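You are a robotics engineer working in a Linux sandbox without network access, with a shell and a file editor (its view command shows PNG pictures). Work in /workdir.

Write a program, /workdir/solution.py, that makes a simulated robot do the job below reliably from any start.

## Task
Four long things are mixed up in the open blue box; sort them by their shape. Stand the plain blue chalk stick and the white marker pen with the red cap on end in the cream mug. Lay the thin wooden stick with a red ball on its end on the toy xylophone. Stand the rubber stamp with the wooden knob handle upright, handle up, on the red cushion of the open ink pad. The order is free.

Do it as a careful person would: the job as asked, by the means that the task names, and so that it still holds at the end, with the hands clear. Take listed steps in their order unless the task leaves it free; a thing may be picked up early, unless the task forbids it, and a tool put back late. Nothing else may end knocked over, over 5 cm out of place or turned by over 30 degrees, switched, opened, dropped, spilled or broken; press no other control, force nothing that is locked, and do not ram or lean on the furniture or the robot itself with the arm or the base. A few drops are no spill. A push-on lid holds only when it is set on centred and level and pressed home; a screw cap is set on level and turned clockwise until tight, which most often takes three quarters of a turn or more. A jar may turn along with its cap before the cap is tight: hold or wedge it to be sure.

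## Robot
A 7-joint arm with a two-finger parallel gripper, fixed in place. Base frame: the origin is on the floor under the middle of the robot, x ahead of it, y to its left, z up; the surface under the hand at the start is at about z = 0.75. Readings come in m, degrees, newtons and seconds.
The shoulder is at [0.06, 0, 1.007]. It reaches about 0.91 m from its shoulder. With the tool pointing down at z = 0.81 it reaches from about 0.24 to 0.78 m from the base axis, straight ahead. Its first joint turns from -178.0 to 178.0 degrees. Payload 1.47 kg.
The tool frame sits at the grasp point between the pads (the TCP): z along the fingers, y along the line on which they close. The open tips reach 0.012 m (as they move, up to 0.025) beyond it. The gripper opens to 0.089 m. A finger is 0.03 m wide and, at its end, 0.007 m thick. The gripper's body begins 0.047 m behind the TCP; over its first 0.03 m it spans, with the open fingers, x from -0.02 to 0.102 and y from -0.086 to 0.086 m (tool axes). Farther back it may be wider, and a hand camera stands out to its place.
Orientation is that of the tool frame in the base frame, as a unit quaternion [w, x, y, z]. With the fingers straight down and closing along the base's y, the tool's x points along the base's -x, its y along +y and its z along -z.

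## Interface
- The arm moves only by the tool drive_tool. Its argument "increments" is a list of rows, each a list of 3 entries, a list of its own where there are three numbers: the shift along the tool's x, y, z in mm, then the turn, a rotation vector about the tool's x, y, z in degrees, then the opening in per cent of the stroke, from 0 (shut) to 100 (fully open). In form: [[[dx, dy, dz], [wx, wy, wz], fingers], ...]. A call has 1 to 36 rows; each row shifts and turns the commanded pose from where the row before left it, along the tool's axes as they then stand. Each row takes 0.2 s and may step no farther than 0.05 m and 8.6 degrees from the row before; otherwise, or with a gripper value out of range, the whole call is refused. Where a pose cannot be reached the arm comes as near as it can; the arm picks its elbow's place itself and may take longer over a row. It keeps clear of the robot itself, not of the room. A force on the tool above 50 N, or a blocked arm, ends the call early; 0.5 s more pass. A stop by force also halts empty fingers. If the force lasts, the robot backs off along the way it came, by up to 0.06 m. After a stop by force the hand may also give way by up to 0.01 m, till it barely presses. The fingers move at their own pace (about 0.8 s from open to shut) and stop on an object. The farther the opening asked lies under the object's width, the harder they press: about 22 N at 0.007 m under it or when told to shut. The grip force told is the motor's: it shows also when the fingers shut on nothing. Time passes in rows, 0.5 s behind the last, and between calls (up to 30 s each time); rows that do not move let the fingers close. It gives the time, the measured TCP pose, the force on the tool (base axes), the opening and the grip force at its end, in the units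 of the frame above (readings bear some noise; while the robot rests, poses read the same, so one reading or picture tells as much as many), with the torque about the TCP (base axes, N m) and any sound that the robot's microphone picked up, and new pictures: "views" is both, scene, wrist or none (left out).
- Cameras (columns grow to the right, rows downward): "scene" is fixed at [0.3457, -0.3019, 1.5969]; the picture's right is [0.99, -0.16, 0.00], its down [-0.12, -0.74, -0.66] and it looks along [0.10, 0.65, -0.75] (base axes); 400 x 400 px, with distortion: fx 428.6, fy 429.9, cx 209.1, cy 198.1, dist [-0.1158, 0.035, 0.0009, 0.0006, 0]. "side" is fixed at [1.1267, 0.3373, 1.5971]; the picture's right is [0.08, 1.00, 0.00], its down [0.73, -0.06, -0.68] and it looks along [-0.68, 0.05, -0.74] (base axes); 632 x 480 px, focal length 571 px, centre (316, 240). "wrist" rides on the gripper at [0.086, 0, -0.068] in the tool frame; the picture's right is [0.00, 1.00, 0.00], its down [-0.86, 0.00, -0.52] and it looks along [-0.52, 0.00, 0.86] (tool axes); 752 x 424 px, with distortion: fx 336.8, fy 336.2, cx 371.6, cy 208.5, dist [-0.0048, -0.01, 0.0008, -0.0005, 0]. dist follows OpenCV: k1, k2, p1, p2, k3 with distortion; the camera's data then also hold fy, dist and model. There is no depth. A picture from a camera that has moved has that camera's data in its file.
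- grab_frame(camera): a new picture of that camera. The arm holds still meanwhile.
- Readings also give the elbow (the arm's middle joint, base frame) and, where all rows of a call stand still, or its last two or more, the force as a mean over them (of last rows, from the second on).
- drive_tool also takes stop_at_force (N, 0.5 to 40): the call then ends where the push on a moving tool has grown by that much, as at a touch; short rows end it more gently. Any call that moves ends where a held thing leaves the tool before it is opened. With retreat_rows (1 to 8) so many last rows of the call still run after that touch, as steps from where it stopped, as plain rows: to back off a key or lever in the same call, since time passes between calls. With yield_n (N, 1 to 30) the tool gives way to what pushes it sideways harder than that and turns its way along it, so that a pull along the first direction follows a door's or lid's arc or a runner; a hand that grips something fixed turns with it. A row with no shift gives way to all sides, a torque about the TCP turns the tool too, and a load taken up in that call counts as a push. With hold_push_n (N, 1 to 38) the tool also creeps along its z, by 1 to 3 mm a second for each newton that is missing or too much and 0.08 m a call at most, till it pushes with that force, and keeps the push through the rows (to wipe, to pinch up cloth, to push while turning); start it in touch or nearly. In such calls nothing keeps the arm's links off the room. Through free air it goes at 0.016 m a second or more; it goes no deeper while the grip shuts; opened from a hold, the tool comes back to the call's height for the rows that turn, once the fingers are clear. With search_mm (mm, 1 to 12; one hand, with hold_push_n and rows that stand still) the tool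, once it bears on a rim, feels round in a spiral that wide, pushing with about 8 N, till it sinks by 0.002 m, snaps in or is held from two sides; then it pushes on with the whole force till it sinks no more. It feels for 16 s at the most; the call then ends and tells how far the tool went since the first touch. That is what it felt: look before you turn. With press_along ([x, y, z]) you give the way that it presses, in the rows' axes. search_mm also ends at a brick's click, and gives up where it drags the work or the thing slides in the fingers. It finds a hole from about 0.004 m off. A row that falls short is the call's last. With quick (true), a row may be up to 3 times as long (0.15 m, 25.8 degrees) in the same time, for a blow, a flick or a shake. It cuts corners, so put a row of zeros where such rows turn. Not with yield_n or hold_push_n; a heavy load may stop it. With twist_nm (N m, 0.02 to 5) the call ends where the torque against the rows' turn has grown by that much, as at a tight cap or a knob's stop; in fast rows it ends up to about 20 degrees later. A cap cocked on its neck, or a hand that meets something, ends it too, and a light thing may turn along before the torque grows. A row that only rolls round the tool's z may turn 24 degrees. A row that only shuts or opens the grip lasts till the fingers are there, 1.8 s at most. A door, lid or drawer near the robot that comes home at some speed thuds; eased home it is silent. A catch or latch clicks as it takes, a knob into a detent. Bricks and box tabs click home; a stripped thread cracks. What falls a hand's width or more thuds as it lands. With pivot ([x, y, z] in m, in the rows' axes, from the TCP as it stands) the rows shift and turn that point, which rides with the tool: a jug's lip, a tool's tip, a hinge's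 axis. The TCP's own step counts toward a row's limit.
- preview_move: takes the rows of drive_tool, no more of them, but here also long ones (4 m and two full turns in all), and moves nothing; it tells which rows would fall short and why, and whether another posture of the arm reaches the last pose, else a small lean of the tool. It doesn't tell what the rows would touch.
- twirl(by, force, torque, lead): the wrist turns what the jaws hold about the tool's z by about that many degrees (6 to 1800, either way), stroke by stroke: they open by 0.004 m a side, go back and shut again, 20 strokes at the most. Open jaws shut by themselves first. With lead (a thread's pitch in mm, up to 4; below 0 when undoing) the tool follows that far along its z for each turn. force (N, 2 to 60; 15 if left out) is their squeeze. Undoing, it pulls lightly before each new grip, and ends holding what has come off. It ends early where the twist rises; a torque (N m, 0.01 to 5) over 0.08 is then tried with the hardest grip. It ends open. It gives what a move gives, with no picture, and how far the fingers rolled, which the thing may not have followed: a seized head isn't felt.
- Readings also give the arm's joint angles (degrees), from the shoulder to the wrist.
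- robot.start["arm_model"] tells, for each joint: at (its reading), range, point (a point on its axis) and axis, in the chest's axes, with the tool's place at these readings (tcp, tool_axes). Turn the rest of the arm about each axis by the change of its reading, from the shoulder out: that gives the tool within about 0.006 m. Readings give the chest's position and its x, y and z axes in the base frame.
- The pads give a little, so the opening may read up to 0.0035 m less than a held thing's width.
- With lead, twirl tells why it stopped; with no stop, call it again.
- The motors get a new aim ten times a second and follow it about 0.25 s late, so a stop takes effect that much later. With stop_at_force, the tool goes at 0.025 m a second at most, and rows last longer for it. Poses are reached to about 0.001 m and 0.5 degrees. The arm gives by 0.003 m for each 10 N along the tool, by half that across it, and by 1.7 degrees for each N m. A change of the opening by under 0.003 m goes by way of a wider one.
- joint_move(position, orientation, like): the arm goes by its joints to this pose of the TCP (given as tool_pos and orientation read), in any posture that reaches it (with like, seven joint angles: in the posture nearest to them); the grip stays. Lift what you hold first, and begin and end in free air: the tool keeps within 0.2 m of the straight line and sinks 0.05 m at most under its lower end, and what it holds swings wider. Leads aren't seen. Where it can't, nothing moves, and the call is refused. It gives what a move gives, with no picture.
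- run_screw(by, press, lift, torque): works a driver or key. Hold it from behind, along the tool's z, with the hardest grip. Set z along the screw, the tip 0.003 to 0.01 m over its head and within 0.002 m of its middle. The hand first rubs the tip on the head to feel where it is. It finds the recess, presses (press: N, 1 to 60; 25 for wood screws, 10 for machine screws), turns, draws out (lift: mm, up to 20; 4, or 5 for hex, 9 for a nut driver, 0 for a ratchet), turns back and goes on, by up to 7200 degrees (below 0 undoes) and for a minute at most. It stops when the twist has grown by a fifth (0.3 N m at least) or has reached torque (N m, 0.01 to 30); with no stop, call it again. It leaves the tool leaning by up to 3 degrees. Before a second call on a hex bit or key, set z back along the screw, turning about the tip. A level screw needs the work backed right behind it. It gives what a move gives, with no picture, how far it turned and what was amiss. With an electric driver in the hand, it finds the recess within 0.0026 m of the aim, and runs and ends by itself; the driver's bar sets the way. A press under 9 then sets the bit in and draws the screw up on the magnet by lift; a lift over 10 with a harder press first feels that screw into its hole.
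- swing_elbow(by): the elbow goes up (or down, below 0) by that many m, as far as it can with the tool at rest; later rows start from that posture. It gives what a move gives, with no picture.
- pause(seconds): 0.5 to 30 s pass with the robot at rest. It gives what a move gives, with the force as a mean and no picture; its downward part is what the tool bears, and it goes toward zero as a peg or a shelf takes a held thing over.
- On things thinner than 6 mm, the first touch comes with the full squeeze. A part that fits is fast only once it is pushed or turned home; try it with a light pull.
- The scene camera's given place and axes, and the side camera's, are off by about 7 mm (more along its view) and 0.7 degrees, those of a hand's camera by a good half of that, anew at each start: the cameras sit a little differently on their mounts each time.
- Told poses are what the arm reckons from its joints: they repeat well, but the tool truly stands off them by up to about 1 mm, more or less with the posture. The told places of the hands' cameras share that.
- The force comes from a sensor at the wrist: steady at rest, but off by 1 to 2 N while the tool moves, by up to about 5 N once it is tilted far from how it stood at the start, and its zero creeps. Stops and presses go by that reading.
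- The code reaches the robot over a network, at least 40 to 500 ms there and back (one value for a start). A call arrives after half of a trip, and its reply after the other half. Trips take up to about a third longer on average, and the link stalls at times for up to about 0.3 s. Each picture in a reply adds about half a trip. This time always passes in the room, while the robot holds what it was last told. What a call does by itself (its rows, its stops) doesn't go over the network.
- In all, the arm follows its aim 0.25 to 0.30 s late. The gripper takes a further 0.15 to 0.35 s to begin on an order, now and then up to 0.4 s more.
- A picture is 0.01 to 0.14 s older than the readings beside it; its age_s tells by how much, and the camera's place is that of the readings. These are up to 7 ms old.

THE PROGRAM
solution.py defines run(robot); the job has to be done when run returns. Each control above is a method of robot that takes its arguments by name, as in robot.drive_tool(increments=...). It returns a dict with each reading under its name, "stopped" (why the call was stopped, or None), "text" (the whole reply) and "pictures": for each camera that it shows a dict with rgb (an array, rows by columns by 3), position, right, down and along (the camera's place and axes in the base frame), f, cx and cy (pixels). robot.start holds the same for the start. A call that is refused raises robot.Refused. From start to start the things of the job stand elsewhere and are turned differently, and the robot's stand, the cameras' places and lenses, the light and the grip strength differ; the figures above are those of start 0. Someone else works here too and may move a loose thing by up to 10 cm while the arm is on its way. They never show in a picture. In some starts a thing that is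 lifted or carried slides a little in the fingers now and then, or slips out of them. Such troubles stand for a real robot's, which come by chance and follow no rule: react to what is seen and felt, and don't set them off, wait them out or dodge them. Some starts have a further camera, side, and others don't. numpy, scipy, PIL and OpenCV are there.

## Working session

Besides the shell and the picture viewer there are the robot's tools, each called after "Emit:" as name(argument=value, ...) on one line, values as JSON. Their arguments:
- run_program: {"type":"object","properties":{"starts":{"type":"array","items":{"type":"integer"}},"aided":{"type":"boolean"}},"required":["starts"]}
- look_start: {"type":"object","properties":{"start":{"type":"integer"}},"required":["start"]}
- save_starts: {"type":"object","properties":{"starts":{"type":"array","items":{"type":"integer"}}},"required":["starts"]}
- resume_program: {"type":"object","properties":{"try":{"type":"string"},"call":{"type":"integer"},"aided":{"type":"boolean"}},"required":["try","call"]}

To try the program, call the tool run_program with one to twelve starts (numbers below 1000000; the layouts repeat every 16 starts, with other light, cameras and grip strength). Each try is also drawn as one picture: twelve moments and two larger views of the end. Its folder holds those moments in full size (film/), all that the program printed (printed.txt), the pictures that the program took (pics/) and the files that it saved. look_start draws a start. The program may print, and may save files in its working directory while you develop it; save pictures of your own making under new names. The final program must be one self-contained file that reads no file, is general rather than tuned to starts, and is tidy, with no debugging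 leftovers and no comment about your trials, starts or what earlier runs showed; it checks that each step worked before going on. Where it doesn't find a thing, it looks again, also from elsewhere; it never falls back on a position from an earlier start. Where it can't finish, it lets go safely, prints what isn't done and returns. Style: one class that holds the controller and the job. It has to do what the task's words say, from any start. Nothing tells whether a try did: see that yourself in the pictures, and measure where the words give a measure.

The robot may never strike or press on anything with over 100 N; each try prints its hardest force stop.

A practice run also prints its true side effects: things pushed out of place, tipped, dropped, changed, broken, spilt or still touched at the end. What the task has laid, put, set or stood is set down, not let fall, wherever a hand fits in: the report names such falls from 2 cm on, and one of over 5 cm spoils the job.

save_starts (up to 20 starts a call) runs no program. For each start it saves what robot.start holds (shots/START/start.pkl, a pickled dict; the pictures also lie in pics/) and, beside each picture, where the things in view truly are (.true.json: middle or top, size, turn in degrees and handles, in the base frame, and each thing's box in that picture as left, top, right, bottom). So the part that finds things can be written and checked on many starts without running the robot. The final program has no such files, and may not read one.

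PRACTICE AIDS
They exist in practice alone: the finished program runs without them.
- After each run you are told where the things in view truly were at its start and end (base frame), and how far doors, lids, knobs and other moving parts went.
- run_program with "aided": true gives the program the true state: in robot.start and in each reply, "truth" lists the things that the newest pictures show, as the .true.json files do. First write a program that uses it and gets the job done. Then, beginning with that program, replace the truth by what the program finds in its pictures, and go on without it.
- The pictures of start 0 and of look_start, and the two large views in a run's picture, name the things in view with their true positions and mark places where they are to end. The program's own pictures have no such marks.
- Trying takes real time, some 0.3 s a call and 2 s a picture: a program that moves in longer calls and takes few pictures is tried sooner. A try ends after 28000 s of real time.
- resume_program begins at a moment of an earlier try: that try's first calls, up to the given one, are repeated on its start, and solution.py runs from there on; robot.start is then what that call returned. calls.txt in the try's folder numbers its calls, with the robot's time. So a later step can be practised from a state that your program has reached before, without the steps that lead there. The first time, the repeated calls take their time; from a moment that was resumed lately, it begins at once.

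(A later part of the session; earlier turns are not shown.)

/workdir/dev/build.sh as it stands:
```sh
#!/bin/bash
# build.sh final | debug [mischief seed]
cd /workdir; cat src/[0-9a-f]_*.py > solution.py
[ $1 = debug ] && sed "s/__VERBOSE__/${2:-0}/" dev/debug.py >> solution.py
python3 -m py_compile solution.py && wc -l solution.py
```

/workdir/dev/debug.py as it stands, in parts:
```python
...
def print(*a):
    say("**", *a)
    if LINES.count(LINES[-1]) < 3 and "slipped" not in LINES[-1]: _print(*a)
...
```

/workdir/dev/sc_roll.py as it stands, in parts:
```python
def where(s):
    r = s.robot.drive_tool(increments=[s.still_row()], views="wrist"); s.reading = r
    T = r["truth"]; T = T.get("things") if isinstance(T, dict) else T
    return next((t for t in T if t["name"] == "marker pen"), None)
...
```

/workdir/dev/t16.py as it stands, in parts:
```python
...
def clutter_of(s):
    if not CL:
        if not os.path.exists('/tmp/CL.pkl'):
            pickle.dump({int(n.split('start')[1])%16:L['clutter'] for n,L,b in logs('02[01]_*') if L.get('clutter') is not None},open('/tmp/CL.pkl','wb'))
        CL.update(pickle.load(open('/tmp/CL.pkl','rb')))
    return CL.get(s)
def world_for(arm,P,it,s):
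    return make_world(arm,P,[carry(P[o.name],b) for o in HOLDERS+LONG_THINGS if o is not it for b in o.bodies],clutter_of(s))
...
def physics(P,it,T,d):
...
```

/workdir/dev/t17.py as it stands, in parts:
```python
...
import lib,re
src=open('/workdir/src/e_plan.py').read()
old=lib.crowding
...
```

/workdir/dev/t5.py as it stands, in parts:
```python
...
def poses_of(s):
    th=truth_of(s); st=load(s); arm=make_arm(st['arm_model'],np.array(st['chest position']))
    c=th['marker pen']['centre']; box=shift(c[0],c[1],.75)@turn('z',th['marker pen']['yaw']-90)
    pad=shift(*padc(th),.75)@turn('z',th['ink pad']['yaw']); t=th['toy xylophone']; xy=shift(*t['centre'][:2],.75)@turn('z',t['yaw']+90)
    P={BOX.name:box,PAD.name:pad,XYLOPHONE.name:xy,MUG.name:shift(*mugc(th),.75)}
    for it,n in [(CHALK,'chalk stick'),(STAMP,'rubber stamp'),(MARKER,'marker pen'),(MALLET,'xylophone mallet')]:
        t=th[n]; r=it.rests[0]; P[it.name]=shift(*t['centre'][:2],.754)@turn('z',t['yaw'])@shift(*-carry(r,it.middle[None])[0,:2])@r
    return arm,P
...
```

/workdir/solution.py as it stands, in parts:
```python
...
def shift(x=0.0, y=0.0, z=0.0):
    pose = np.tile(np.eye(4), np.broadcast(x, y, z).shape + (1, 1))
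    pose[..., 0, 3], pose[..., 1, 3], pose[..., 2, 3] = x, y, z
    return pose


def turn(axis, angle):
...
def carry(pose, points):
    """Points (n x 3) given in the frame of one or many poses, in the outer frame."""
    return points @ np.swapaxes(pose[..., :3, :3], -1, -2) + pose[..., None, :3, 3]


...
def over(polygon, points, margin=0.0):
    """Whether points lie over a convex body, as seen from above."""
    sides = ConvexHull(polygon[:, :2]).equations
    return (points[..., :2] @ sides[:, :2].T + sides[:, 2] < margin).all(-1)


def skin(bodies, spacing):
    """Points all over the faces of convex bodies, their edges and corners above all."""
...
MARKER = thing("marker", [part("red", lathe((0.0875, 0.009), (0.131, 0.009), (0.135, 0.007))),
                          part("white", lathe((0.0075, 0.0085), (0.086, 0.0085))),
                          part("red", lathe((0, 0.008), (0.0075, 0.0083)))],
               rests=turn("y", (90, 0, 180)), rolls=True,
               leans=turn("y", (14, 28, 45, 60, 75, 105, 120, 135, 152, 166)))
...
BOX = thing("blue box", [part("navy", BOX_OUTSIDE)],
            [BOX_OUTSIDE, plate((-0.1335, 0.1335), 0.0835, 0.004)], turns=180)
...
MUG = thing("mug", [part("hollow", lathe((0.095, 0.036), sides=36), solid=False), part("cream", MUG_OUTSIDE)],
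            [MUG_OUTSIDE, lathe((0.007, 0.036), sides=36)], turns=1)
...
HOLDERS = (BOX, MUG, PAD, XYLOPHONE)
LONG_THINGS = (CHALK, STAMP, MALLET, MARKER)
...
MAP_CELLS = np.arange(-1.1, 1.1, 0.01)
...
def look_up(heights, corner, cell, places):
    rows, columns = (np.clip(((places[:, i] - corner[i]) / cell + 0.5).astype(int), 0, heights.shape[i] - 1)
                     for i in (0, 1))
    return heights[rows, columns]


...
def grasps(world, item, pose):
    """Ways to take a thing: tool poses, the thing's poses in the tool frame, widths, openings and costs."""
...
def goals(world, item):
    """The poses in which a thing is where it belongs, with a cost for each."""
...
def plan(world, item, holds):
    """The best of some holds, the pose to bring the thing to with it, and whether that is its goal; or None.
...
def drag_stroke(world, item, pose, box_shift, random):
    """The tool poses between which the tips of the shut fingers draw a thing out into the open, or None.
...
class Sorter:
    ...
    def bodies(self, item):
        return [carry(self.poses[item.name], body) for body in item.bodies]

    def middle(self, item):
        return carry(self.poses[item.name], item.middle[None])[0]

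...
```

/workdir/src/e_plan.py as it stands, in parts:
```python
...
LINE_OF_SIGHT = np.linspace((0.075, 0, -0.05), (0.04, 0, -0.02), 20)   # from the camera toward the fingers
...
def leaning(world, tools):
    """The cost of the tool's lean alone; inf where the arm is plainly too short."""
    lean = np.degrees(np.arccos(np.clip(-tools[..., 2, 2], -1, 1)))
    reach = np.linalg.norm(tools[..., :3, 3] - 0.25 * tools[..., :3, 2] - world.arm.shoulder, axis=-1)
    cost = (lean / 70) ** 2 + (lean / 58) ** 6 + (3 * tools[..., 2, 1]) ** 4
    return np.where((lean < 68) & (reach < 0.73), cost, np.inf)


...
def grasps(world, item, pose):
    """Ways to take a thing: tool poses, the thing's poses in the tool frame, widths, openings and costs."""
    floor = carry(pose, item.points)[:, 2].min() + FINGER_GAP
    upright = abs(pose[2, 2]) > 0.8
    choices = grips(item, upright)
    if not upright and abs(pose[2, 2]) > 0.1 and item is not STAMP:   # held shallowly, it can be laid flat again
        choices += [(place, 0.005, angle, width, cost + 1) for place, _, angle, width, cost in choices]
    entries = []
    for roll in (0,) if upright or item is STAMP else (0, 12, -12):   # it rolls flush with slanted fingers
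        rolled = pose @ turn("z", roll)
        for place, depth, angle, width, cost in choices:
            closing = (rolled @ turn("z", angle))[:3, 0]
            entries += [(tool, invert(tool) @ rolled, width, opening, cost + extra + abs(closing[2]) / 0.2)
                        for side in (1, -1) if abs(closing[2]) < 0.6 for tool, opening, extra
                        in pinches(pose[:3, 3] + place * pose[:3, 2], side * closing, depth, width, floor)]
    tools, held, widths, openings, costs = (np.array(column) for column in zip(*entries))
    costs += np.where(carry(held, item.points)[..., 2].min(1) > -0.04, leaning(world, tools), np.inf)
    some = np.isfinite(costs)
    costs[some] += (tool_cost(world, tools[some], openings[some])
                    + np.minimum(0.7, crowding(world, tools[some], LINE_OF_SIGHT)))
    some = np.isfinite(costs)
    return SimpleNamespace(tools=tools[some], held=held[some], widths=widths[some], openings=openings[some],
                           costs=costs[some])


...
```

```bash
cd /workdir && cp dev/old/solution_12of12.py solution.py && cd dev && cat > t23.py <<'P'
# the marker dropped on the table between box and mug: which holds are chosen
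from t16 import *
def scene(k):
    clutter_of(0); s=k%16; rng=np.random.default_rng(k); arm,P=poses_of(s); it=MARKER
    for o in LONG_THINGS[:3]:
        w=world_for(arm,P,o,s); G,c=goals(w,o); P[o.name]=G[c.argmin()]
    r=it.rests[0]; pts=skin(it.bodies,.004); w=world_for(arm,P,it,s)
    while 1:
        c=P[BOX.name][:2,3]+rng.uniform(.3,1.1)*(P[MUG.name]-P[BOX.name])[:2,3]+rng.normal(size=2)*.07
        T=shift(*c,.75)@turn('z',rng.uniform(0,360))@shift(*-carry(r,it.middle[None])[0,:2])@r; Q=carry(T,pts)
        if not any(over(carry(P[o.name],o.bodies[0]),Q,.002).any() for o in HOLDERS) and (look_up(clutter_of(s),(MAP_CELLS[0],)*2,.01,T[None,:3,3]+T[:3,2]*.0675)<.78).all(): break
    P[it.name]=T; return arm,P,s
def end_on(h):
    d=carry(h,MARKER.middle[None])[0]-[.086,0,-.068]; return np.degrees(np.arccos(abs(d@h[:3,2])/np.linalg.norm(d)))
def one(k):
    arm,P,s=scene(k); it=MARKER; name=it.name; w=world_for(arm,P,it,s); way=''
    for n in range(1,9):
        H=grasps(w,it,P[name]); r=plan(w,it,H)
        if r is None:
            way+='d'; st=drag_stroke(w,it,P[name],np.zeros(3),np.random.default_rng(n))
            if st is None: return way+'-stuck',-1
            d=st[1][:3,3]-st[0][:3,3]; ax=P[name][:3,2]*[1,1,0]; ax/=np.linalg.norm(ax)+1e-9
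            P[name]=physics(P,it,st[0],(d+ax*(d@ax))/2); continue
        P[name]=r[1]; a=end_on(H.held[r[0]])
        if r[2]: return way+('e' if a<25 else '')+('G' if r[1][2,2]>0 else 'U'),a
        way+=('B' if over(carry(P[BOX.name],BOX.bodies[0]),r[1][:3,3]) else 'T')
    return way+'-loop',-1
if __name__=='__main__':
    R=Pool(2).map(one,range(int(sys.argv[1]))); print(dict(sorted(collections.Counter(r[0] for r in R).items())))
    print(np.histogram([r[1] for r in R],[0,5,10,15,20,25,30,40,50,60,90])[0])
P
OMP_NUM_THREADS=1 timeout 560 python3 t23.py 160
```

```text
{'BG': 73, 'BU': 4, 'G': 27, 'TG': 5, 'TeG': 3, 'U': 15, 'dBG': 5, 'dTG': 1, 'ddBG': 1, 'ddG': 1, 'dddBG': 4, 'dddddBG': 1, 'deG': 1, 'eG': 13, 'eU': 6}
[  0  13  10   0   0   0   0   0   0 137]
```

```bash
cd /workdir && grep -n "end on" src/e_plan.py; python3 - <<'P'
f='/workdir/src/e_plan.py'; s=open(f).read()
old="""    costs += np.where(carry(held, item.points)[..., 2].min(1) > -0.04, leaning(world, tools), np.inf)
"""
new=old+"""    if item is MARKER:   # seen end on, it could swing in the fingers unnoticed
        sight = carry(held, item.middle[None])[:, 0] - LINE_OF_SIGHT[0]
        costs += 4.0 * (np.abs((sight * held[:, :3, 2]).sum(1)) > 0.87 * np.linalg.norm(sight, axis=1))
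"""
if 'seen end on' not in s:
    assert s.count(old)==1; open(f,'w').write(s.replace(old,new))
P
cd dev && time OMP_NUM_THREADS=1 timeout 560 python3 t23.py 160
```

```text
{'BG': 79, 'BU': 4, 'G': 37, 'TG': 7, 'U': 19, 'dBG': 5, 'dG': 1, 'dTG': 1, 'ddBG': 1, 'ddG': 1, 'dddBG': 4, 'dddddBG': 1}
[  0   0   0   0   0   0   0   0   0 160]
real	3m40.892s
user	6m55.323s
sys	0m9.580s
```

```bash
cd /workdir/dev && time OMP_NUM_THREADS=1 timeout 570 python3 t16.py 128 marker:0 | cut -c1-400; cd .. && dev/build.sh final && awk 'length>120' solution.py | wc -l && diff dev/old/solution_12of12.py solution.py
```

```text
[0, 1, 2, 3, 4, 5, 6, 7, 8, 9, 10, 11, 12, 13, 14, 15]
marker 0 {'B_G': 81, 'G': 22, 'dB_G': 8, 'dG': 3, 'ddB_G': 5, 'ddG': 2, 'dddB_G': 1, 'dddG': 2, 'ddddB_G': 1, 'ddddG': 1, 'dddddB_G': 1, 'ddddddB_G': 1} t 1.7 max 9.1
1522 solution.py
0
856a857,859
>     if item is MARKER:   # seen end on, it could swing in the fingers unnoticed
>         sight = carry(held, item.middle[None])[:, 0] - LINE_OF_SIGHT[0]
>         costs += 4.0 * (np.abs((sight * held[:, :3, 2]).sum(1)) > 0.87 * np.linalg.norm(sight, axis=1))
real	2m11.598s
user	4m5.484s
sys	0m11.464s
```

Emit:
run_program(starts=[204,205,206,207,208,209,210,211,212,214,216,217], aided=false)

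```text
start 204: the program ran to its end; ended at 431 s after 199 calls; force stops 0; side effects: none; picture: runs/027_start204/film.png
truly, at the start (base frame, m): chalk stick middle [0.485, 0.225, 0.802], turned -90.0 degrees; mug top [0.329, 0.083, 0.757], turned -158.0 degrees; rubber stamp middle [0.42, 0.215, 0.793], turned -90.0 degrees; ink pad top [0.272, 0.532, 0.764], turned -105.0 degrees; marker pen middle [0.45, 0.3, 0.763], turned 0.0 degrees; xylophone mallet middle [0.45, 0.372, 0.765], turned -32.0 degrees; toy xylophone middle [0.719, 0.264, 0.771], turned -92.0 degrees; gift box middle [0.45, 0.3, 0.798], turned -90.0 degrees; mug middle [0.312, 0.076, 0.797], turned -158.0 degrees
truly, at the end (base frame, m): chalk stick middle [0.327, 0.089, 0.805], turned -85.0 degrees; rubber stamp middle [0.272, 0.532, 0.803], turned -106.0 degrees; ink pad top [0.272, 0.532, 0.764], turned -105.0 degrees; marker pen middle [0.327, 0.064, 0.824], turned 134.0 degrees; xylophone mallet middle [0.712, 0.264, 0.802], turned 178.0 degrees; toy xylophone middle [0.719, 0.264, 0.771], turned -92.0 degrees; mug middle [0.312, 0.076, 0.797], turned -158.0 degrees; rice cake bag middle [0.386, -0.289, 0.764], turned -167.0 degrees; nail polish bottle cap middle [0.581, -0.217, 0.795], turned -90.0 degrees; nail polish bottle cap middle [0.527, -0.289, 0.795], turned -90.0 degrees; nail polish bottle cap middle [0.551, -0.268, 0.795], turned -90.0 degrees; nail polish bottle cap middle [0.575, -0.247, 0.795], turned -90.0 degrees; song book middle [0.611, 0.02, 0.756], turned -102.0 degrees; nail polish bottle middle [0.581, -0.217, 0.786], turned -90.0 degrees; rice cake bag middle [0.452, -0.34, 0.791], turned 179.0 degrees; nail polish bottle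 cap middle [0.623, -0.205, 0.795], turned -90.0 degrees
truly, parts that move: rear wheels turns from 0 (shut) to 360 (open) degrees: -0 at the start, -0 to -0 on the way, -0 at the end; front wheels turns from 0 (shut) to 360 (open) degrees: -0 at the start, -0 to -0 on the way, -0 at the end
all four things are in their places

start 205: the program ran to its end; ended at 478 s after 204 calls; force stops 0; side effects: none; picture: runs/027_start205/film.png
truly, at the start (base frame, m): chalk stick middle [0.485, 0.175, 0.802], turned -90.0 degrees; mug top [0.333, -0.018, 0.757], turned -16.0 degrees; rubber stamp middle [0.42, 0.165, 0.793], turned -90.0 degrees; ink pad top [0.291, 0.584, 0.764], turned -45.0 degrees; marker pen middle [0.45, 0.25, 0.763], turned 0.0 degrees; xylophone mallet middle [0.45, 0.322, 0.765], turned -32.0 degrees; toy xylophone middle [0.702, 0.295, 0.771], turned 146.0 degrees; mug middle [0.35, -0.023, 0.797], turned -16.0 degrees; gift box middle [0.45, 0.25, 0.798], turned -90.0 degrees; song book middle [0.611, -0.03, 0.756], turned -102.0 degrees
truly, at the end (base frame, m): chalk stick middle [0.336, -0.012, 0.805], turned -111.0 degrees; mug top [0.333, -0.018, 0.757], turned -16.0 degrees; rubber stamp middle [0.29, 0.584, 0.803], turned -45.0 degrees; ink pad top [0.291, 0.584, 0.764], turned -45.0 degrees; marker pen middle [0.331, -0.038, 0.824], turned 127.0 degrees; xylophone mallet middle [0.706, 0.301, 0.802], turned 55.0 degrees; toy xylophone middle [0.702, 0.295, 0.771], turned 146.0 degrees; mug middle [0.35, -0.023, 0.797], turned -16.0 degrees; rice cake bag middle [0.386, -0.339, 0.764], turned -167.0 degrees; nail polish bottle cap middle [0.527, -0.339, 0.795], turned -90.0 degrees; rice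 cake bag middle [0.452, -0.39, 0.791], turned 179.0 degrees; nail polish bottle cap middle [0.551, -0.318, 0.795], turned -90.0 degrees; nail polish bottle cap middle [0.581, -0.267, 0.795], turned -90.0 degrees; nail polish bottle cap middle [0.575, -0.297, 0.795], turned -90.0 degrees; nail polish bottle middle [0.527, -0.339, 0.786], turned -90.0 degrees; nail polish bottle middle [0.551, -0.318, 0.786], turned -90.0 degrees
truly, parts that move: rear wheels turns from 0 (shut) to 360 (open) degrees: -0 at the start, -0 to -0 on the way, -0 at the end; front wheels turns from 0 (shut) to 360 (open) degrees: -0 at the start, -0 to -0 on the way, -0 at the end
all four things are in their places

start 206: the program ran to its end; ended at 529 s after 244 calls; force stops 0; side effects: none; picture: runs/027_start206/film.png
truly, at the start (base frame, m): chalk stick middle [0.485, 0.275, 0.802], turned -90.0 degrees; mug top [0.387, 0.102, 0.757], turned -78.0 degrees; rubber stamp middle [0.42, 0.265, 0.793], turned -90.0 degrees; ink pad top [0.326, 0.802, 0.764], turned 70.0 degrees; marker pen middle [0.45, 0.35, 0.763], turned 0.0 degrees; xylophone mallet middle [0.45, 0.422, 0.765], turned -32.0 degrees; toy xylophone middle [0.7, 0.31, 0.771], turned 152.0 degrees; mug middle [0.391, 0.084, 0.797], turned -78.0 degrees; nail polish bottle cap middle [0.581, -0.167, 0.795], turned -90.0 degrees; nail polish bottle cap middle [0.551, -0.218, 0.795], turned -90.0 degrees; nail polish bottle cap middle [0.527, -0.239, 0.795], turned -90.0 degrees; nail polish bottle cap middle [0.575, -0.197, 0.795], turned -90.0 degrees; rice cake bag middle [0.386, -0.239, 0.764], turned -167.0 degrees; nail polish bottle cap middle [0.623, -0.155, 0.795], turned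 -90.0 degrees; nail polish bottle cap middle [0.608, -0.182, 0.795], turned -90.0 degrees; nail polish bottle middle [0.581, -0.167, 0.786], turned -90.0 degrees
truly, at the end (base frame, m): chalk stick middle [0.388, 0.108, 0.805], turned -87.0 degrees; mug top [0.387, 0.102, 0.757], turned -78.0 degrees; rubber stamp middle [0.324, 0.801, 0.803], turned 84.0 degrees; ink pad top [0.326, 0.802, 0.764], turned 70.0 degrees; marker pen middle [0.392, 0.084, 0.824], turned 136.0 degrees; xylophone mallet middle [0.703, 0.314, 0.802], turned -118.0 degrees; toy xylophone middle [0.7, 0.31, 0.771], turned 152.0 degrees; mug middle [0.391, 0.084, 0.797], turned -78.0 degrees; nail polish bottle cap middle [0.581, -0.167, 0.795], turned -90.0 degrees; nail polish bottle cap middle [0.575, -0.197, 0.795], turned -90.0 degrees; nail polish bottle cap middle [0.551, -0.218, 0.795], turned -90.0 degrees; nail polish bottle cap middle [0.527, -0.239, 0.795], turned -90.0 degrees; song book middle [0.611, 0.07, 0.756], turned -102.0 degrees; nail polish bottle cap middle [0.623, -0.155, 0.795], turned -90.0 degrees; rice cake bag middle [0.386, -0.239, 0.764], turned -167.0 degrees; nail polish bottle middle [0.581, -0.167, 0.786], turned -90.0 degrees
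truly, parts that move: rear wheels turns from 0 (shut) to 360 (open) degrees: -0 at the start, -0 to -0 on the way, -0 at the end; front wheels turns from 0 (shut) to 360 (open) degrees: -0 at the start, -0 to -0 on the way, -0 at the end; kitchen scale tare button slides from 0 (shut) to 2 (open) mm: -0 at the start, -0 to -0 on the way, -0 at the end
setback: the mallet has slipped out
setback: the mallet has slipped out
all four things are in their places

start 207: the program ran to its end; ended at 487 s after 208 calls; force stops 0; side effects: none; picture: runs/027_start207/film.png
truly, at the start (base frame, m): chalk stick middle [0.485, 0.225, 0.802], turned -90.0 degrees; mug top [0.252, 0.006, 0.757], turned 55.0 degrees; rubber stamp middle [0.42, 0.215, 0.793], turned -90.0 degrees; ink pad top [0.324, 0.665, 0.764], turned -41.0 degrees; marker pen middle [0.45, 0.3, 0.763], turned 0.0 degrees; xylophone mallet middle [0.45, 0.372, 0.765], turned -32.0 degrees; toy xylophone middle [0.703, 0.371, 0.771], turned -100.0 degrees; gift box middle [0.45, 0.3, 0.798], turned -90.0 degrees; ink pad middle [0.348, 0.692, 0.758], turned -41.0 degrees
truly, at the end (base frame, m): chalk stick middle [0.251, -0.001, 0.805], turned -79.0 degrees; mug top [0.252, 0.006, 0.757], turned 55.0 degrees; rubber stamp middle [0.324, 0.665, 0.803], turned 137.0 degrees; ink pad top [0.324, 0.665, 0.764], turned -41.0 degrees; marker pen middle [0.252, 0.026, 0.824], turned -132.0 degrees; xylophone mallet middle [0.695, 0.372, 0.802], turned 170.0 degrees; toy xylophone middle [0.703, 0.371, 0.771], turned -100.0 degrees; mug middle [0.262, 0.021, 0.797], turned 55.0 degrees; rice cake bag middle [0.386, -0.289, 0.764], turned -167.0 degrees; rice cake bag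 middle [0.452, -0.34, 0.791], turned 179.0 degrees; nail polish bottle cap middle [0.527, -0.289, 0.795], turned -90.0 degrees; nail polish bottle cap middle [0.551, -0.268, 0.795], turned -90.0 degrees; nail polish bottle cap middle [0.581, -0.217, 0.795], turned -90.0 degrees; nail polish bottle cap middle [0.575, -0.247, 0.795], turned -90.0 degrees; nail polish bottle middle [0.527, -0.289, 0.786], turned -90.0 degrees; nail polish bottle middle [0.551, -0.268, 0.786], turned -90.0 degrees
truly, parts that move: rear wheels turns from 0 (shut) to 360 (open) degrees: -0 at the start, -0 to -0 on the way, -0 at the end; front wheels turns from 0 (shut) to 360 (open) degrees: -0 at the start, -0 to -0 on the way, -0 at the end
all four things are in their places

start 208: the program ran to its end; ended at 868 s after 368 calls; force stops 0; side effects: none; picture: runs/027_start208/film.png
truly, at the start (base frame, m): chalk stick middle [0.485, 0.275, 0.802], turned -90.0 degrees; mug top [0.271, 0.18, 0.757], turned -74.0 degrees; rubber stamp middle [0.42, 0.265, 0.793], turned -90.0 degrees; ink pad top [0.34, 0.74, 0.764], turned -135.0 degrees; marker pen middle [0.45, 0.35, 0.763], turned 0.0 degrees; xylophone mallet middle [0.45, 0.422, 0.765], turned -32.0 degrees; toy xylophone middle [0.653, 0.26, 0.771], turned -105.0 degrees; mug middle [0.276, 0.163, 0.797], turned -74.0 degrees; nail polish bottle cap middle [0.581, -0.167, 0.795], turned -90.0 degrees; song book middle [0.611, 0.07, 0.756], turned -102.0 degrees; nail polish bottle cap middle [0.575, -0.197, 0.795], turned -90.0 degrees; nail polish bottle cap middle [0.551, -0.218, 0.795], turned -90.0 degrees; nail polish bottle cap middle [0.623, -0.155, 0.795], turned -90.0 degrees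; nail polish bottle cap middle [0.527, -0.239, 0.795], turned -90.0 degrees; nail polish bottle cap middle [0.608, -0.182, 0.795], turned -90.0 degrees; nail polish bottle middle [0.581, -0.167, 0.786], turned -90.0 degrees
truly, at the end (base frame, m): chalk stick middle [0.268, 0.187, 0.805], turned -58.0 degrees; mug top [0.27, 0.181, 0.757], turned -73.0 degrees; rubber stamp middle [0.339, 0.738, 0.803], turned -136.0 degrees; ink pad top [0.34, 0.74, 0.764], turned -135.0 degrees; marker pen middle [0.275, 0.165, 0.824], turned -133.0 degrees; xylophone mallet middle [0.649, 0.265, 0.799], turned -18.0 degrees; toy xylophone middle [0.653, 0.26, 0.771], turned -105.0 degrees; mug middle [0.275, 0.164, 0.797], turned -73.0 degrees; gift box middle [0.45, 0.35, 0.798], turned -90.0 degrees; song book middle [0.611, 0.07, 0.756], turned -102.0 degrees; rice cake bag middle [0.386, -0.239, 0.764], turned -167.0 degrees; nail polish bottle cap middle [0.581, -0.167, 0.795], turned -90.0 degrees; nail polish bottle cap middle [0.575, -0.197, 0.795], turned -90.0 degrees; nail polish bottle cap middle [0.551, -0.218, 0.795], turned -90.0 degrees; nail polish bottle middle [0.581, -0.167, 0.786], turned -90.0 degrees; nail polish bottle cap middle [0.527, -0.239, 0.795], turned -90.0 degrees
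truly, parts that move: rear wheels turns from 0 (shut) to 360 (open) degrees: -0 at the start, -0 to -0 on the way, -0 at the end; front wheels turns from 0 (shut) to 360 (open) degrees: -0 at the start, -0 to -0 on the way, -0 at the end
setback: the fingers have missed the marker
all four things are in their places

start 209: the program ran to its end; ended at 434 s after 197 calls; force stops 0; side effects: none; picture: runs/027_start209/film.png
truly, at the start (base frame, m): chalk stick middle [0.535, 0.225, 0.802], turned -90.0 degrees; mug top [0.313, 0.221, 0.757], turned -40.0 degrees; rubber stamp middle [0.47, 0.215, 0.793], turned -90.0 degrees; ink pad top [0.371, 0.696, 0.764], turned -81.0 degrees; marker pen middle [0.5, 0.3, 0.763], turned 0.0 degrees; xylophone mallet middle [0.5, 0.372, 0.765], turned -32.0 degrees; toy xylophone middle [0.74, 0.318, 0.771], turned 84.0 degrees; mug middle [0.327, 0.209, 0.797], turned -40.0 degrees; nail polish bottle cap middle [0.631, -0.217, 0.795], turned -90.0 degrees; rice cake bag middle [0.436, -0.289, 0.764], turned -167.0 degrees; nail polish bottle cap middle [0.601, -0.268, 0.795], turned -90.0 degrees; nail polish bottle cap middle [0.625, -0.247, 0.795], turned -90.0 degrees; nail polish bottle cap middle [0.577, -0.289, 0.795], turned -90.0 degrees; song book middle [0.661, 0.02, 0.756], turned -102.0 degrees; nail polish bottle cap middle [0.673, -0.205, 0.795], turned -90.0 degrees; nail polish bottle middle [0.631, -0.217, 0.786], turned -90.0 degrees
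truly, at the end (base frame, m): chalk stick middle [0.32, 0.221, 0.805], turned -21.0 degrees; rubber stamp middle [0.371, 0.696, 0.803], turned 98.0 degrees; ink pad top [0.371, 0.696, 0.764], turned -81.0 degrees; marker pen middle [0.294, 0.223, 0.824], turned -116.0 degrees; xylophone mallet middle [0.746, 0.317, 0.802], turned 173.0 degrees; toy xylophone middle [0.74, 0.318, 0.771], turned 84.0 degrees; mug middle [0.327, 0.209, 0.797], turned -40.0 degrees; gift box middle [0.5, 0.3, 0.798], turned -90.0 degrees; song book middle [0.661, 0.02, 0.756], turned -102.0 degrees
truly, parts that move: rear wheels turns from 0 (shut) to 360 (open) degrees: -0 at the start, -0 to -0 on the way, -0 at the end; front wheels turns from 0 (shut) to 360 (open) degrees: -0 at the start, -0 to -0 on the way, -0 at the end
all four things are in their places

start 210: the program ran to its end; ended at 407 s after 197 calls; force stops 0; side effects: none; picture: runs/027_start210/film.png
truly, at the start (base frame, m): chalk stick middle [0.485, 0.175, 0.802], turned -90.0 degrees; mug top [0.446, -0.09, 0.757], turned -78.0 degrees; rubber stamp middle [0.42, 0.165, 0.793], turned -90.0 degrees; ink pad top [0.347, 0.535, 0.764], turned -148.0 degrees; marker pen middle [0.45, 0.25, 0.763], turned 0.0 degrees; xylophone mallet middle [0.45, 0.322, 0.765], turned -32.0 degrees; toy xylophone middle [0.681, 0.202, 0.771], turned 94.0 degrees; ink pad middle [0.366, 0.504, 0.758], turned -148.0 degrees; gift box middle [0.45, 0.25, 0.798], turned -90.0 degrees; gift box lid middle [0.599, 0.57, 0.839], turned -88.0 degrees
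truly, at the end (base frame, m): chalk stick middle [0.448, -0.085, 0.805], turned -109.0 degrees; mug top [0.446, -0.09, 0.757], turned -78.0 degrees; rubber stamp middle [0.346, 0.535, 0.803], turned -149.0 degrees; ink pad top [0.347, 0.535, 0.764], turned -148.0 degrees; marker pen middle [0.44, -0.109, 0.824], turned 171.0 degrees; xylophone mallet middle [0.686, 0.202, 0.802], turned -176.0 degrees; toy xylophone middle [0.681, 0.202, 0.771], turned 94.0 degrees; mug middle [0.45, -0.108, 0.797], turned -78.0 degrees; nail polish bottle cap middle [0.581, -0.267, 0.795], turned -90.0 degrees; nail polish bottle cap middle [0.575, -0.297, 0.795], turned -90.0 degrees; nail polish bottle cap middle [0.551, -0.318, 0.795], turned -90.0 degrees; nail polish bottle cap middle [0.623, -0.255, 0.795], turned -90.0 degrees; nail polish bottle cap middle [0.527, -0.339, 0.795], turned -90.0 degrees; nail polish bottle cap middle [0.608, -0.282, 0.795], turned -90.0 degrees; nail polish bottle middle [0.581, -0.267, 0.786], turned -90.0 degrees; song book middle [0.611, -0.03, 0.756], turned -102.0 degrees
truly, parts that move: rear wheels turns from 0 (shut) to 360 (open) degrees: -0 at the start, -0 to -0 on the way, -0 at the end; front wheels turns from 0 (shut) to 360 (open) degrees: -0 at the start, -0 to -0 on the way, -0 at the end
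all four things are in their places

start 211: the program ran to its end; ended at 422 s after 208 calls; force stops 0; side effects: mallet was dropped, not set down; picture: runs/027_start211/film.png
truly, at the start (base frame, m): chalk stick middle [0.537, -0.219, 0.802], turned -135.0 degrees; rubber stamp middle [0.484, -0.18, 0.793], turned -135.0 degrees; ink pad top [0.825, 0.325, 0.764], turned -175.0 degrees; marker pen middle [0.566, -0.141, 0.763], turned -45.0 degrees; xylophone mallet middle [0.617, -0.091, 0.765], turned -77.0 degrees; toy xylophone middle [0.683, -0.287, 0.771], turned 115.0 degrees; mug middle [0.328, -0.114, 0.797], turned -56.0 degrees; gift box middle [0.566, -0.141, 0.798], turned -135.0 degrees; song book middle [0.482, -0.453, 0.756], turned -147.0 degrees
truly, at the end (base frame, m): chalk stick middle [0.315, -0.106, 0.805], turned -102.0 degrees; rubber stamp middle [0.822, 0.327, 0.803], turned 18.0 degrees; ink pad top [0.825, 0.325, 0.764], turned -175.0 degrees; marker pen middle [0.327, -0.082, 0.824], turned -150.0 degrees; xylophone mallet middle [0.716, -0.236, 0.793], turned 17.0 degrees; toy xylophone middle [0.683, -0.287, 0.771], turned 115.0 degrees; mug middle [0.328, -0.115, 0.797], turned -55.0 degrees; gift box middle [0.566, -0.141, 0.798], turned -135.0 degrees; song book middle [0.482, -0.453, 0.756], turned -147.0 degrees
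truly, parts that move: rear wheels turns from 0 (shut) to 360 (open) degrees: -0 at the start, -0 to -0 on the way, -0 at the end; front wheels turns from 0 (shut) to 360 (open) degrees: -0 at the start, -0 to -0 on the way, -0 at the end; kitchen scale tare button slides from 0 (shut) to 2 (open) mm: -0 at the start, -0 to -0 on the way, -0 at the end
setback: the mallet has slipped out
all four things are in their places

start 212: the program ran to its end; ended at 631 s after 282 calls; force stops 0; side effects: none; picture: runs/027_start212/film.png
truly, at the start (base frame, m): chalk stick middle [0.535, 0.225, 0.802], turned -90.0 degrees; mug top [0.354, -0.068, 0.757], turned 176.0 degrees; rubber stamp middle [0.47, 0.215, 0.793], turned -90.0 degrees; ink pad top [0.349, 0.677, 0.764], turned 77.0 degrees; marker pen middle [0.5, 0.3, 0.763], turned 0.0 degrees; xylophone mallet middle [0.5, 0.372, 0.765], turned -32.0 degrees; toy xylophone middle [0.671, 0.234, 0.771], turned 170.0 degrees; mug middle [0.336, -0.067, 0.797], turned 176.0 degrees; nail polish bottle cap middle [0.631, -0.217, 0.795], turned -90.0 degrees; rice cake bag middle [0.436, -0.289, 0.764], turned -167.0 degrees; song book middle [0.661, 0.02, 0.756], turned -102.0 degrees; nail polish bottle cap middle [0.601, -0.268, 0.795], turned -90.0 degrees; nail polish bottle cap middle [0.625, -0.247, 0.795], turned -90.0 degrees; nail polish bottle cap middle [0.577, -0.289, 0.795], turned -90.0 degrees; nail polish bottle cap middle [0.673, -0.205, 0.795], turned -90.0 degrees; nail polish bottle middle [0.631, -0.217, 0.786], turned -90.0 degrees
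truly, at the end (base frame, m): chalk stick middle [0.358, -0.064, 0.805], turned -141.0 degrees; mug top [0.354, -0.068, 0.757], turned 176.0 degrees; rubber stamp middle [0.349, 0.677, 0.803], turned 76.0 degrees; ink pad top [0.349, 0.677, 0.764], turned 77.0 degrees; marker pen middle [0.341, -0.083, 0.824], turned -123.0 degrees; xylophone mallet middle [0.671, 0.241, 0.802], turned 78.0 degrees; toy xylophone middle [0.671, 0.234, 0.771], turned 170.0 degrees; mug middle [0.336, -0.067, 0.797], turned 176.0 degrees; rice cake bag middle [0.436, -0.289, 0.764], turned -167.0 degrees; rice cake bag middle [0.502, -0.34, 0.791], turned 179.0 degrees; rice cake bag middle [0.38, -0.439, 0.783], turned -134.0 degrees; nail polish bottle cap middle [0.577, -0.289, 0.795], turned -90.0 degrees; nail polish bottle cap middle [0.601, -0.268, 0.795], turned -90.0 degrees; nail polish bottle middle [0.577, -0.289, 0.786], turned -90.0 degrees; nail polish bottle cap middle [0.631, -0.217, 0.795], turned -90.0 degrees; nail polish bottle cap middle [0.625, -0.247, 0.795], turned -90.0 degrees
truly, parts that move: rear wheels turns from 0 (shut) to 360 (open) degrees: -0 at the start, -0 to -0 on the way, -0 at the end; front wheels turns from 0 (shut) to 360 (open) degrees: -0 at the start, -0 to -0 on the way, -0 at the end
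setback: the marker has moved
all four things are in their places

start 214: the program ran to its end; ended at 863 s after 359 calls; force stops 0; side effects: none; picture: runs/027_start214/film.png
truly, at the start (base frame, m): chalk stick middle [0.485, -0.475, 0.802], turned -90.0 degrees; mug top [0.345, -0.607, 0.757], turned -75.0 degrees; rubber stamp middle [0.42, -0.485, 0.793], turned -90.0 degrees; ink pad top [0.375, 0.127, 0.764], turned -144.0 degrees; marker pen middle [0.45, -0.4, 0.763], turned 0.0 degrees; xylophone mallet middle [0.45, -0.328, 0.765], turned -32.0 degrees; toy xylophone middle [0.701, -0.372, 0.771], turned 175.0 degrees; gift box middle [0.45, -0.4, 0.798], turned -90.0 degrees; gift box lid middle [0.599, -0.08, 0.839], turned -88.0 degrees; gift box middle [0.599, -0.08, 0.798], turned -88.0 degrees; mug middle [0.35, -0.624, 0.797], turned -75.0 degrees
truly, at the end (base frame, m): chalk stick middle [0.348, -0.602, 0.805], turned -124.0 degrees; mug top [0.345, -0.607, 0.757], turned -74.0 degrees; rubber stamp middle [0.376, 0.127, 0.803], turned -143.0 degrees; ink pad top [0.375, 0.127, 0.764], turned -144.0 degrees; marker pen middle [0.335, -0.626, 0.824], turned -64.0 degrees; xylophone mallet middle [0.705, -0.366, 0.802], turned -97.0 degrees; toy xylophone middle [0.701, -0.372, 0.771], turned 175.0 degrees; mug middle [0.35, -0.624, 0.797], turned -74.0 degrees; gift box middle [0.45, -0.401, 0.798], turned -90.0 degrees; song book middle [0.611, -0.68, 0.756], turned -102.0 degrees
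truly, parts that move: rear wheels turns from 0 (shut) to 360 (open) degrees: -0 at the start, -0 to -0 on the way, -0 at the end; front wheels turns from 0 (shut) to 360 (open) degrees: -0 at the start, -0 to -0 on the way, -0 at the end; kitchen scale tare button slides from 0 (shut) to 2 (open) mm: -0 at the start, -0 to -0 on the way, -0 at the end
setback: the marker has moved
all four things are in their places

start 216: the program ran to its end; ended at 479 s after 206 calls; force stops 0; side effects: none; picture: runs/027_start216/film.png
truly, at the start (base frame, m): chalk stick middle [0.485, 0.225, 0.802], turned -90.0 degrees; mug top [0.233, 0.085, 0.757], turned 73.0 degrees; rubber stamp middle [0.42, 0.215, 0.793], turned -90.0 degrees; ink pad top [0.375, 0.609, 0.764], turned -112.0 degrees; marker pen middle [0.45, 0.3, 0.763], turned 0.0 degrees; xylophone mallet middle [0.45, 0.372, 0.765], turned -32.0 degrees; toy xylophone middle [0.641, 0.319, 0.771], turned 0.0 degrees; gift box middle [0.45, 0.3, 0.798], turned -90.0 degrees; ink pad middle [0.408, 0.595, 0.758], turned -112.0 degrees; gift box lid middle [0.599, 0.62, 0.839], turned -88.0 degrees; mug middle [0.238, 0.102, 0.797], turned 73.0 degrees
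truly, at the end (base frame, m): chalk stick middle [0.229, 0.089, 0.805], turned -70.0 degrees; mug top [0.233, 0.085, 0.757], turned 73.0 degrees; rubber stamp middle [0.375, 0.608, 0.803], turned -113.0 degrees; ink pad top [0.375, 0.609, 0.764], turned -112.0 degrees; marker pen middle [0.238, 0.066, 0.824], turned 157.0 degrees; xylophone mallet middle [0.641, 0.311, 0.802], turned -90.0 degrees; toy xylophone middle [0.641, 0.319, 0.771], turned 0.0 degrees; mug middle [0.238, 0.102, 0.797], turned 73.0 degrees; rice cake bag middle [0.386, -0.289, 0.764], turned -167.0 degrees; nail polish bottle cap middle [0.581, -0.217, 0.795], turned -90.0 degrees; nail polish bottle cap middle [0.527, -0.289, 0.795], turned -90.0 degrees; nail polish bottle cap middle [0.551, -0.268, 0.795], turned -90.0 degrees; rice cake bag middle [0.452, -0.34, 0.791], turned 179.0 degrees; nail polish bottle cap middle [0.575, -0.247, 0.795], turned -90.0 degrees; song book middle [0.611, 0.02, 0.756], turned -102.0 degrees; nail polish bottle middle [0.581, -0.217, 0.786], turned -90.0 degrees
truly, parts that move: rear wheels turns from 0 (shut) to 360 (open) degrees: -0 at the start, -0 to -0 on the way, -0 at the end; front wheels turns from 0 (shut) to 360 (open) degrees: -0 at the start, -0 to -0 on the way, -0 at the end
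all four things are in their places

start 217: the program ran to its end; ended at 531 s after 214 calls; force stops 0; side effects: none; picture: runs/027_start217/film.png
truly, at the start (base frame, m): chalk stick middle [0.535, 0.225, 0.802], turned -90.0 degrees; mug top [0.404, 0.056, 0.757], turned -83.0 degrees; rubber stamp middle [0.47, 0.215, 0.793], turned -90.0 degrees; ink pad top [0.415, 0.627, 0.764], turned -108.0 degrees; marker pen middle [0.5, 0.3, 0.763], turned 0.0 degrees; xylophone mallet middle [0.5, 0.372, 0.765], turned -32.0 degrees; toy xylophone middle [0.748, 0.261, 0.771], turned -111.0 degrees; ink pad middle [0.449, 0.616, 0.758], turned -108.0 degrees; gift box middle [0.5, 0.3, 0.798], turned -90.0 degrees
truly, at the end (base frame, m): chalk stick middle [0.406, 0.05, 0.805], turned -70.0 degrees; mug top [0.404, 0.056, 0.757], turned -82.0 degrees; rubber stamp middle [0.416, 0.628, 0.803], turned 72.0 degrees; ink pad top [0.415, 0.627, 0.764], turned -108.0 degrees; marker pen middle [0.395, 0.076, 0.824], turned -69.0 degrees; xylophone mallet middle [0.742, 0.263, 0.802], turned 159.0 degrees; toy xylophone middle [0.748, 0.261, 0.771], turned -111.0 degrees; mug middle [0.406, 0.038, 0.797], turned -82.0 degrees; song book middle [0.661, 0.02, 0.756], turned -102.0 degrees; nail polish bottle cap middle [0.631, -0.217, 0.795], turned -90.0 degrees; rice cake bag middle [0.436, -0.289, 0.764], turned -167.0 degrees; nail polish bottle cap middle [0.625, -0.247, 0.795], turned -90.0 degrees; nail polish bottle cap middle [0.601, -0.268, 0.795], turned -90.0 degrees; nail polish bottle cap middle [0.577, -0.289, 0.795], turned -90.0 degrees; nail polish bottle middle [0.631, -0.217, 0.786], turned -90.0 degrees; gift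 box middle [0.5, 0.3, 0.798], turned -90.0 degrees
truly, parts that move: rear wheels turns from 0 (shut) to 360 (open) degrees: -0 at the start, -0 to -0 on the way, -0 at the end; front wheels turns from 0 (shut) to 360 (open) degrees: -0 at the start, -0 to -0 on the way, -0 at the end
all four things are in their places
```

View /workdir/runs/027_start211/film.png

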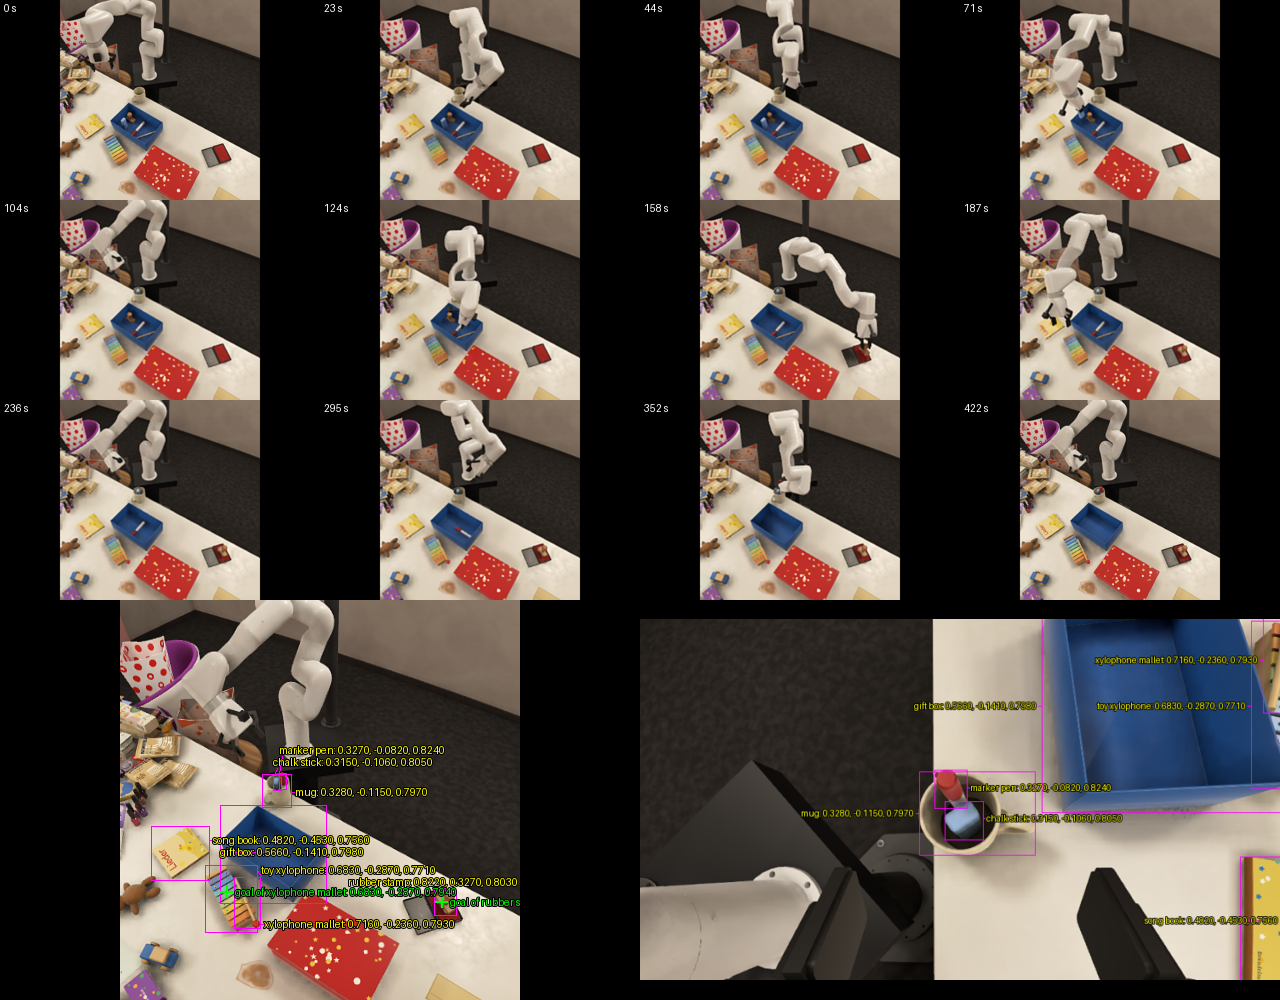

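```bash
cd /workdir && cp solution.py dev/old/solution_v2.py && cat > dev/pics.py <<'P'
import cv2,glob,numpy as np,os,sys
run,a,b=sys.argv[1],int(sys.argv[2]),int(sys.argv[3]); step=int(sys.argv[4]) if len(sys.argv)>4 else 1
fs=[f for f in sorted(glob.glob(f'/workdir/runs/{run}/pics/*_wrist.png')) if a<=int(os.path.basename(f)[:3])<=b][::step]
ims=[]
for f in fs[:20]:
    im=cv2.resize(cv2.imread(f),(376,212),interpolation=cv2.INTER_AREA); cv2.putText(im,os.path.basename(f)[:3],(5,20),0,.7,(0,255,0),2); ims.append(im)
while len(ims)%4: ims.append(0*ims[0])
cv2.imwrite('/workdir/dev/v1.png',np.vstack([np.hstack(ims[i:i+4]) for i in range(0,len(ims),4)])); print(len(fs))
P
python3 dev/pics.py 027_start211 100 150; sed -n '88,125p' runs/027_start211/calls.txt | tr '\n' ';'; cat dev/resume.py
```

```text
17
88 169.8 s drive_tool;89 171.3 s joint_move;90 172.0 s drive_tool;91 174.0 s joint_move;92 174.7 s drive_tool;93 177.2 s joint_move;94 177.9 s drive_tool;95 179.6 s joint_move;96 180.3 s drive_tool;97 183.3 s joint_move;98 184.1 s drive_tool;99 186.2 s joint_move;100 186.9 s drive_tool;101 189.7 s drive_tool;102 192.7 s joint_move;103 193.5 s drive_tool;104 197.6 s drive_tool;105 198.3 s drive_tool;106 201.2 s drive_tool;107 203.0 s drive_tool;108 206.0 s drive_tool;109 206.7 s drive_tool;110 210.4 s joint_move;111 211.1 s drive_tool;112 212.9 s joint_move;113 215.2 s drive_tool;114 216.3 s joint_move;115 217.1 s drive_tool;116 218.6 s joint_move;117 219.3 s drive_tool;118 221.6 s joint_move;119 222.4 s drive_tool;120 224.0 s joint_move;121 224.8 s drive_tool;122 227.7 s joint_move;123 230.0 s joint_move;124 230.8 s drive_tool;125 236.2 s joint_move;# resume.py RUN CALL [scenario.py] [mischief]: a debug build that goes on from a moment of an earlier run
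from lib import *
import zlib,base64,os
L=loadlog(sys.argv[1]); call=int(sys.argv[2]); e=[e for e in L['log'] if e['call']<=call][-1]
st=dict(start=L['start'],call=call,mount=L['log'][-1]['mount'],white=e['white'],clutter=L['clutter'],poses=e.get('after',e['poses']))
os.system('/workdir/dev/build.sh debug '+(sys.argv[4] if len(sys.argv)>4 else '0'))
open('/workdir/solution.py','a').write(f"STATE = {base64.b85encode(zlib.compress(pickle.dumps(st)))!r}\n"+(open(sys.argv[3]).read() if len(sys.argv)>3 and sys.argv[3]!='-' else ''))
```

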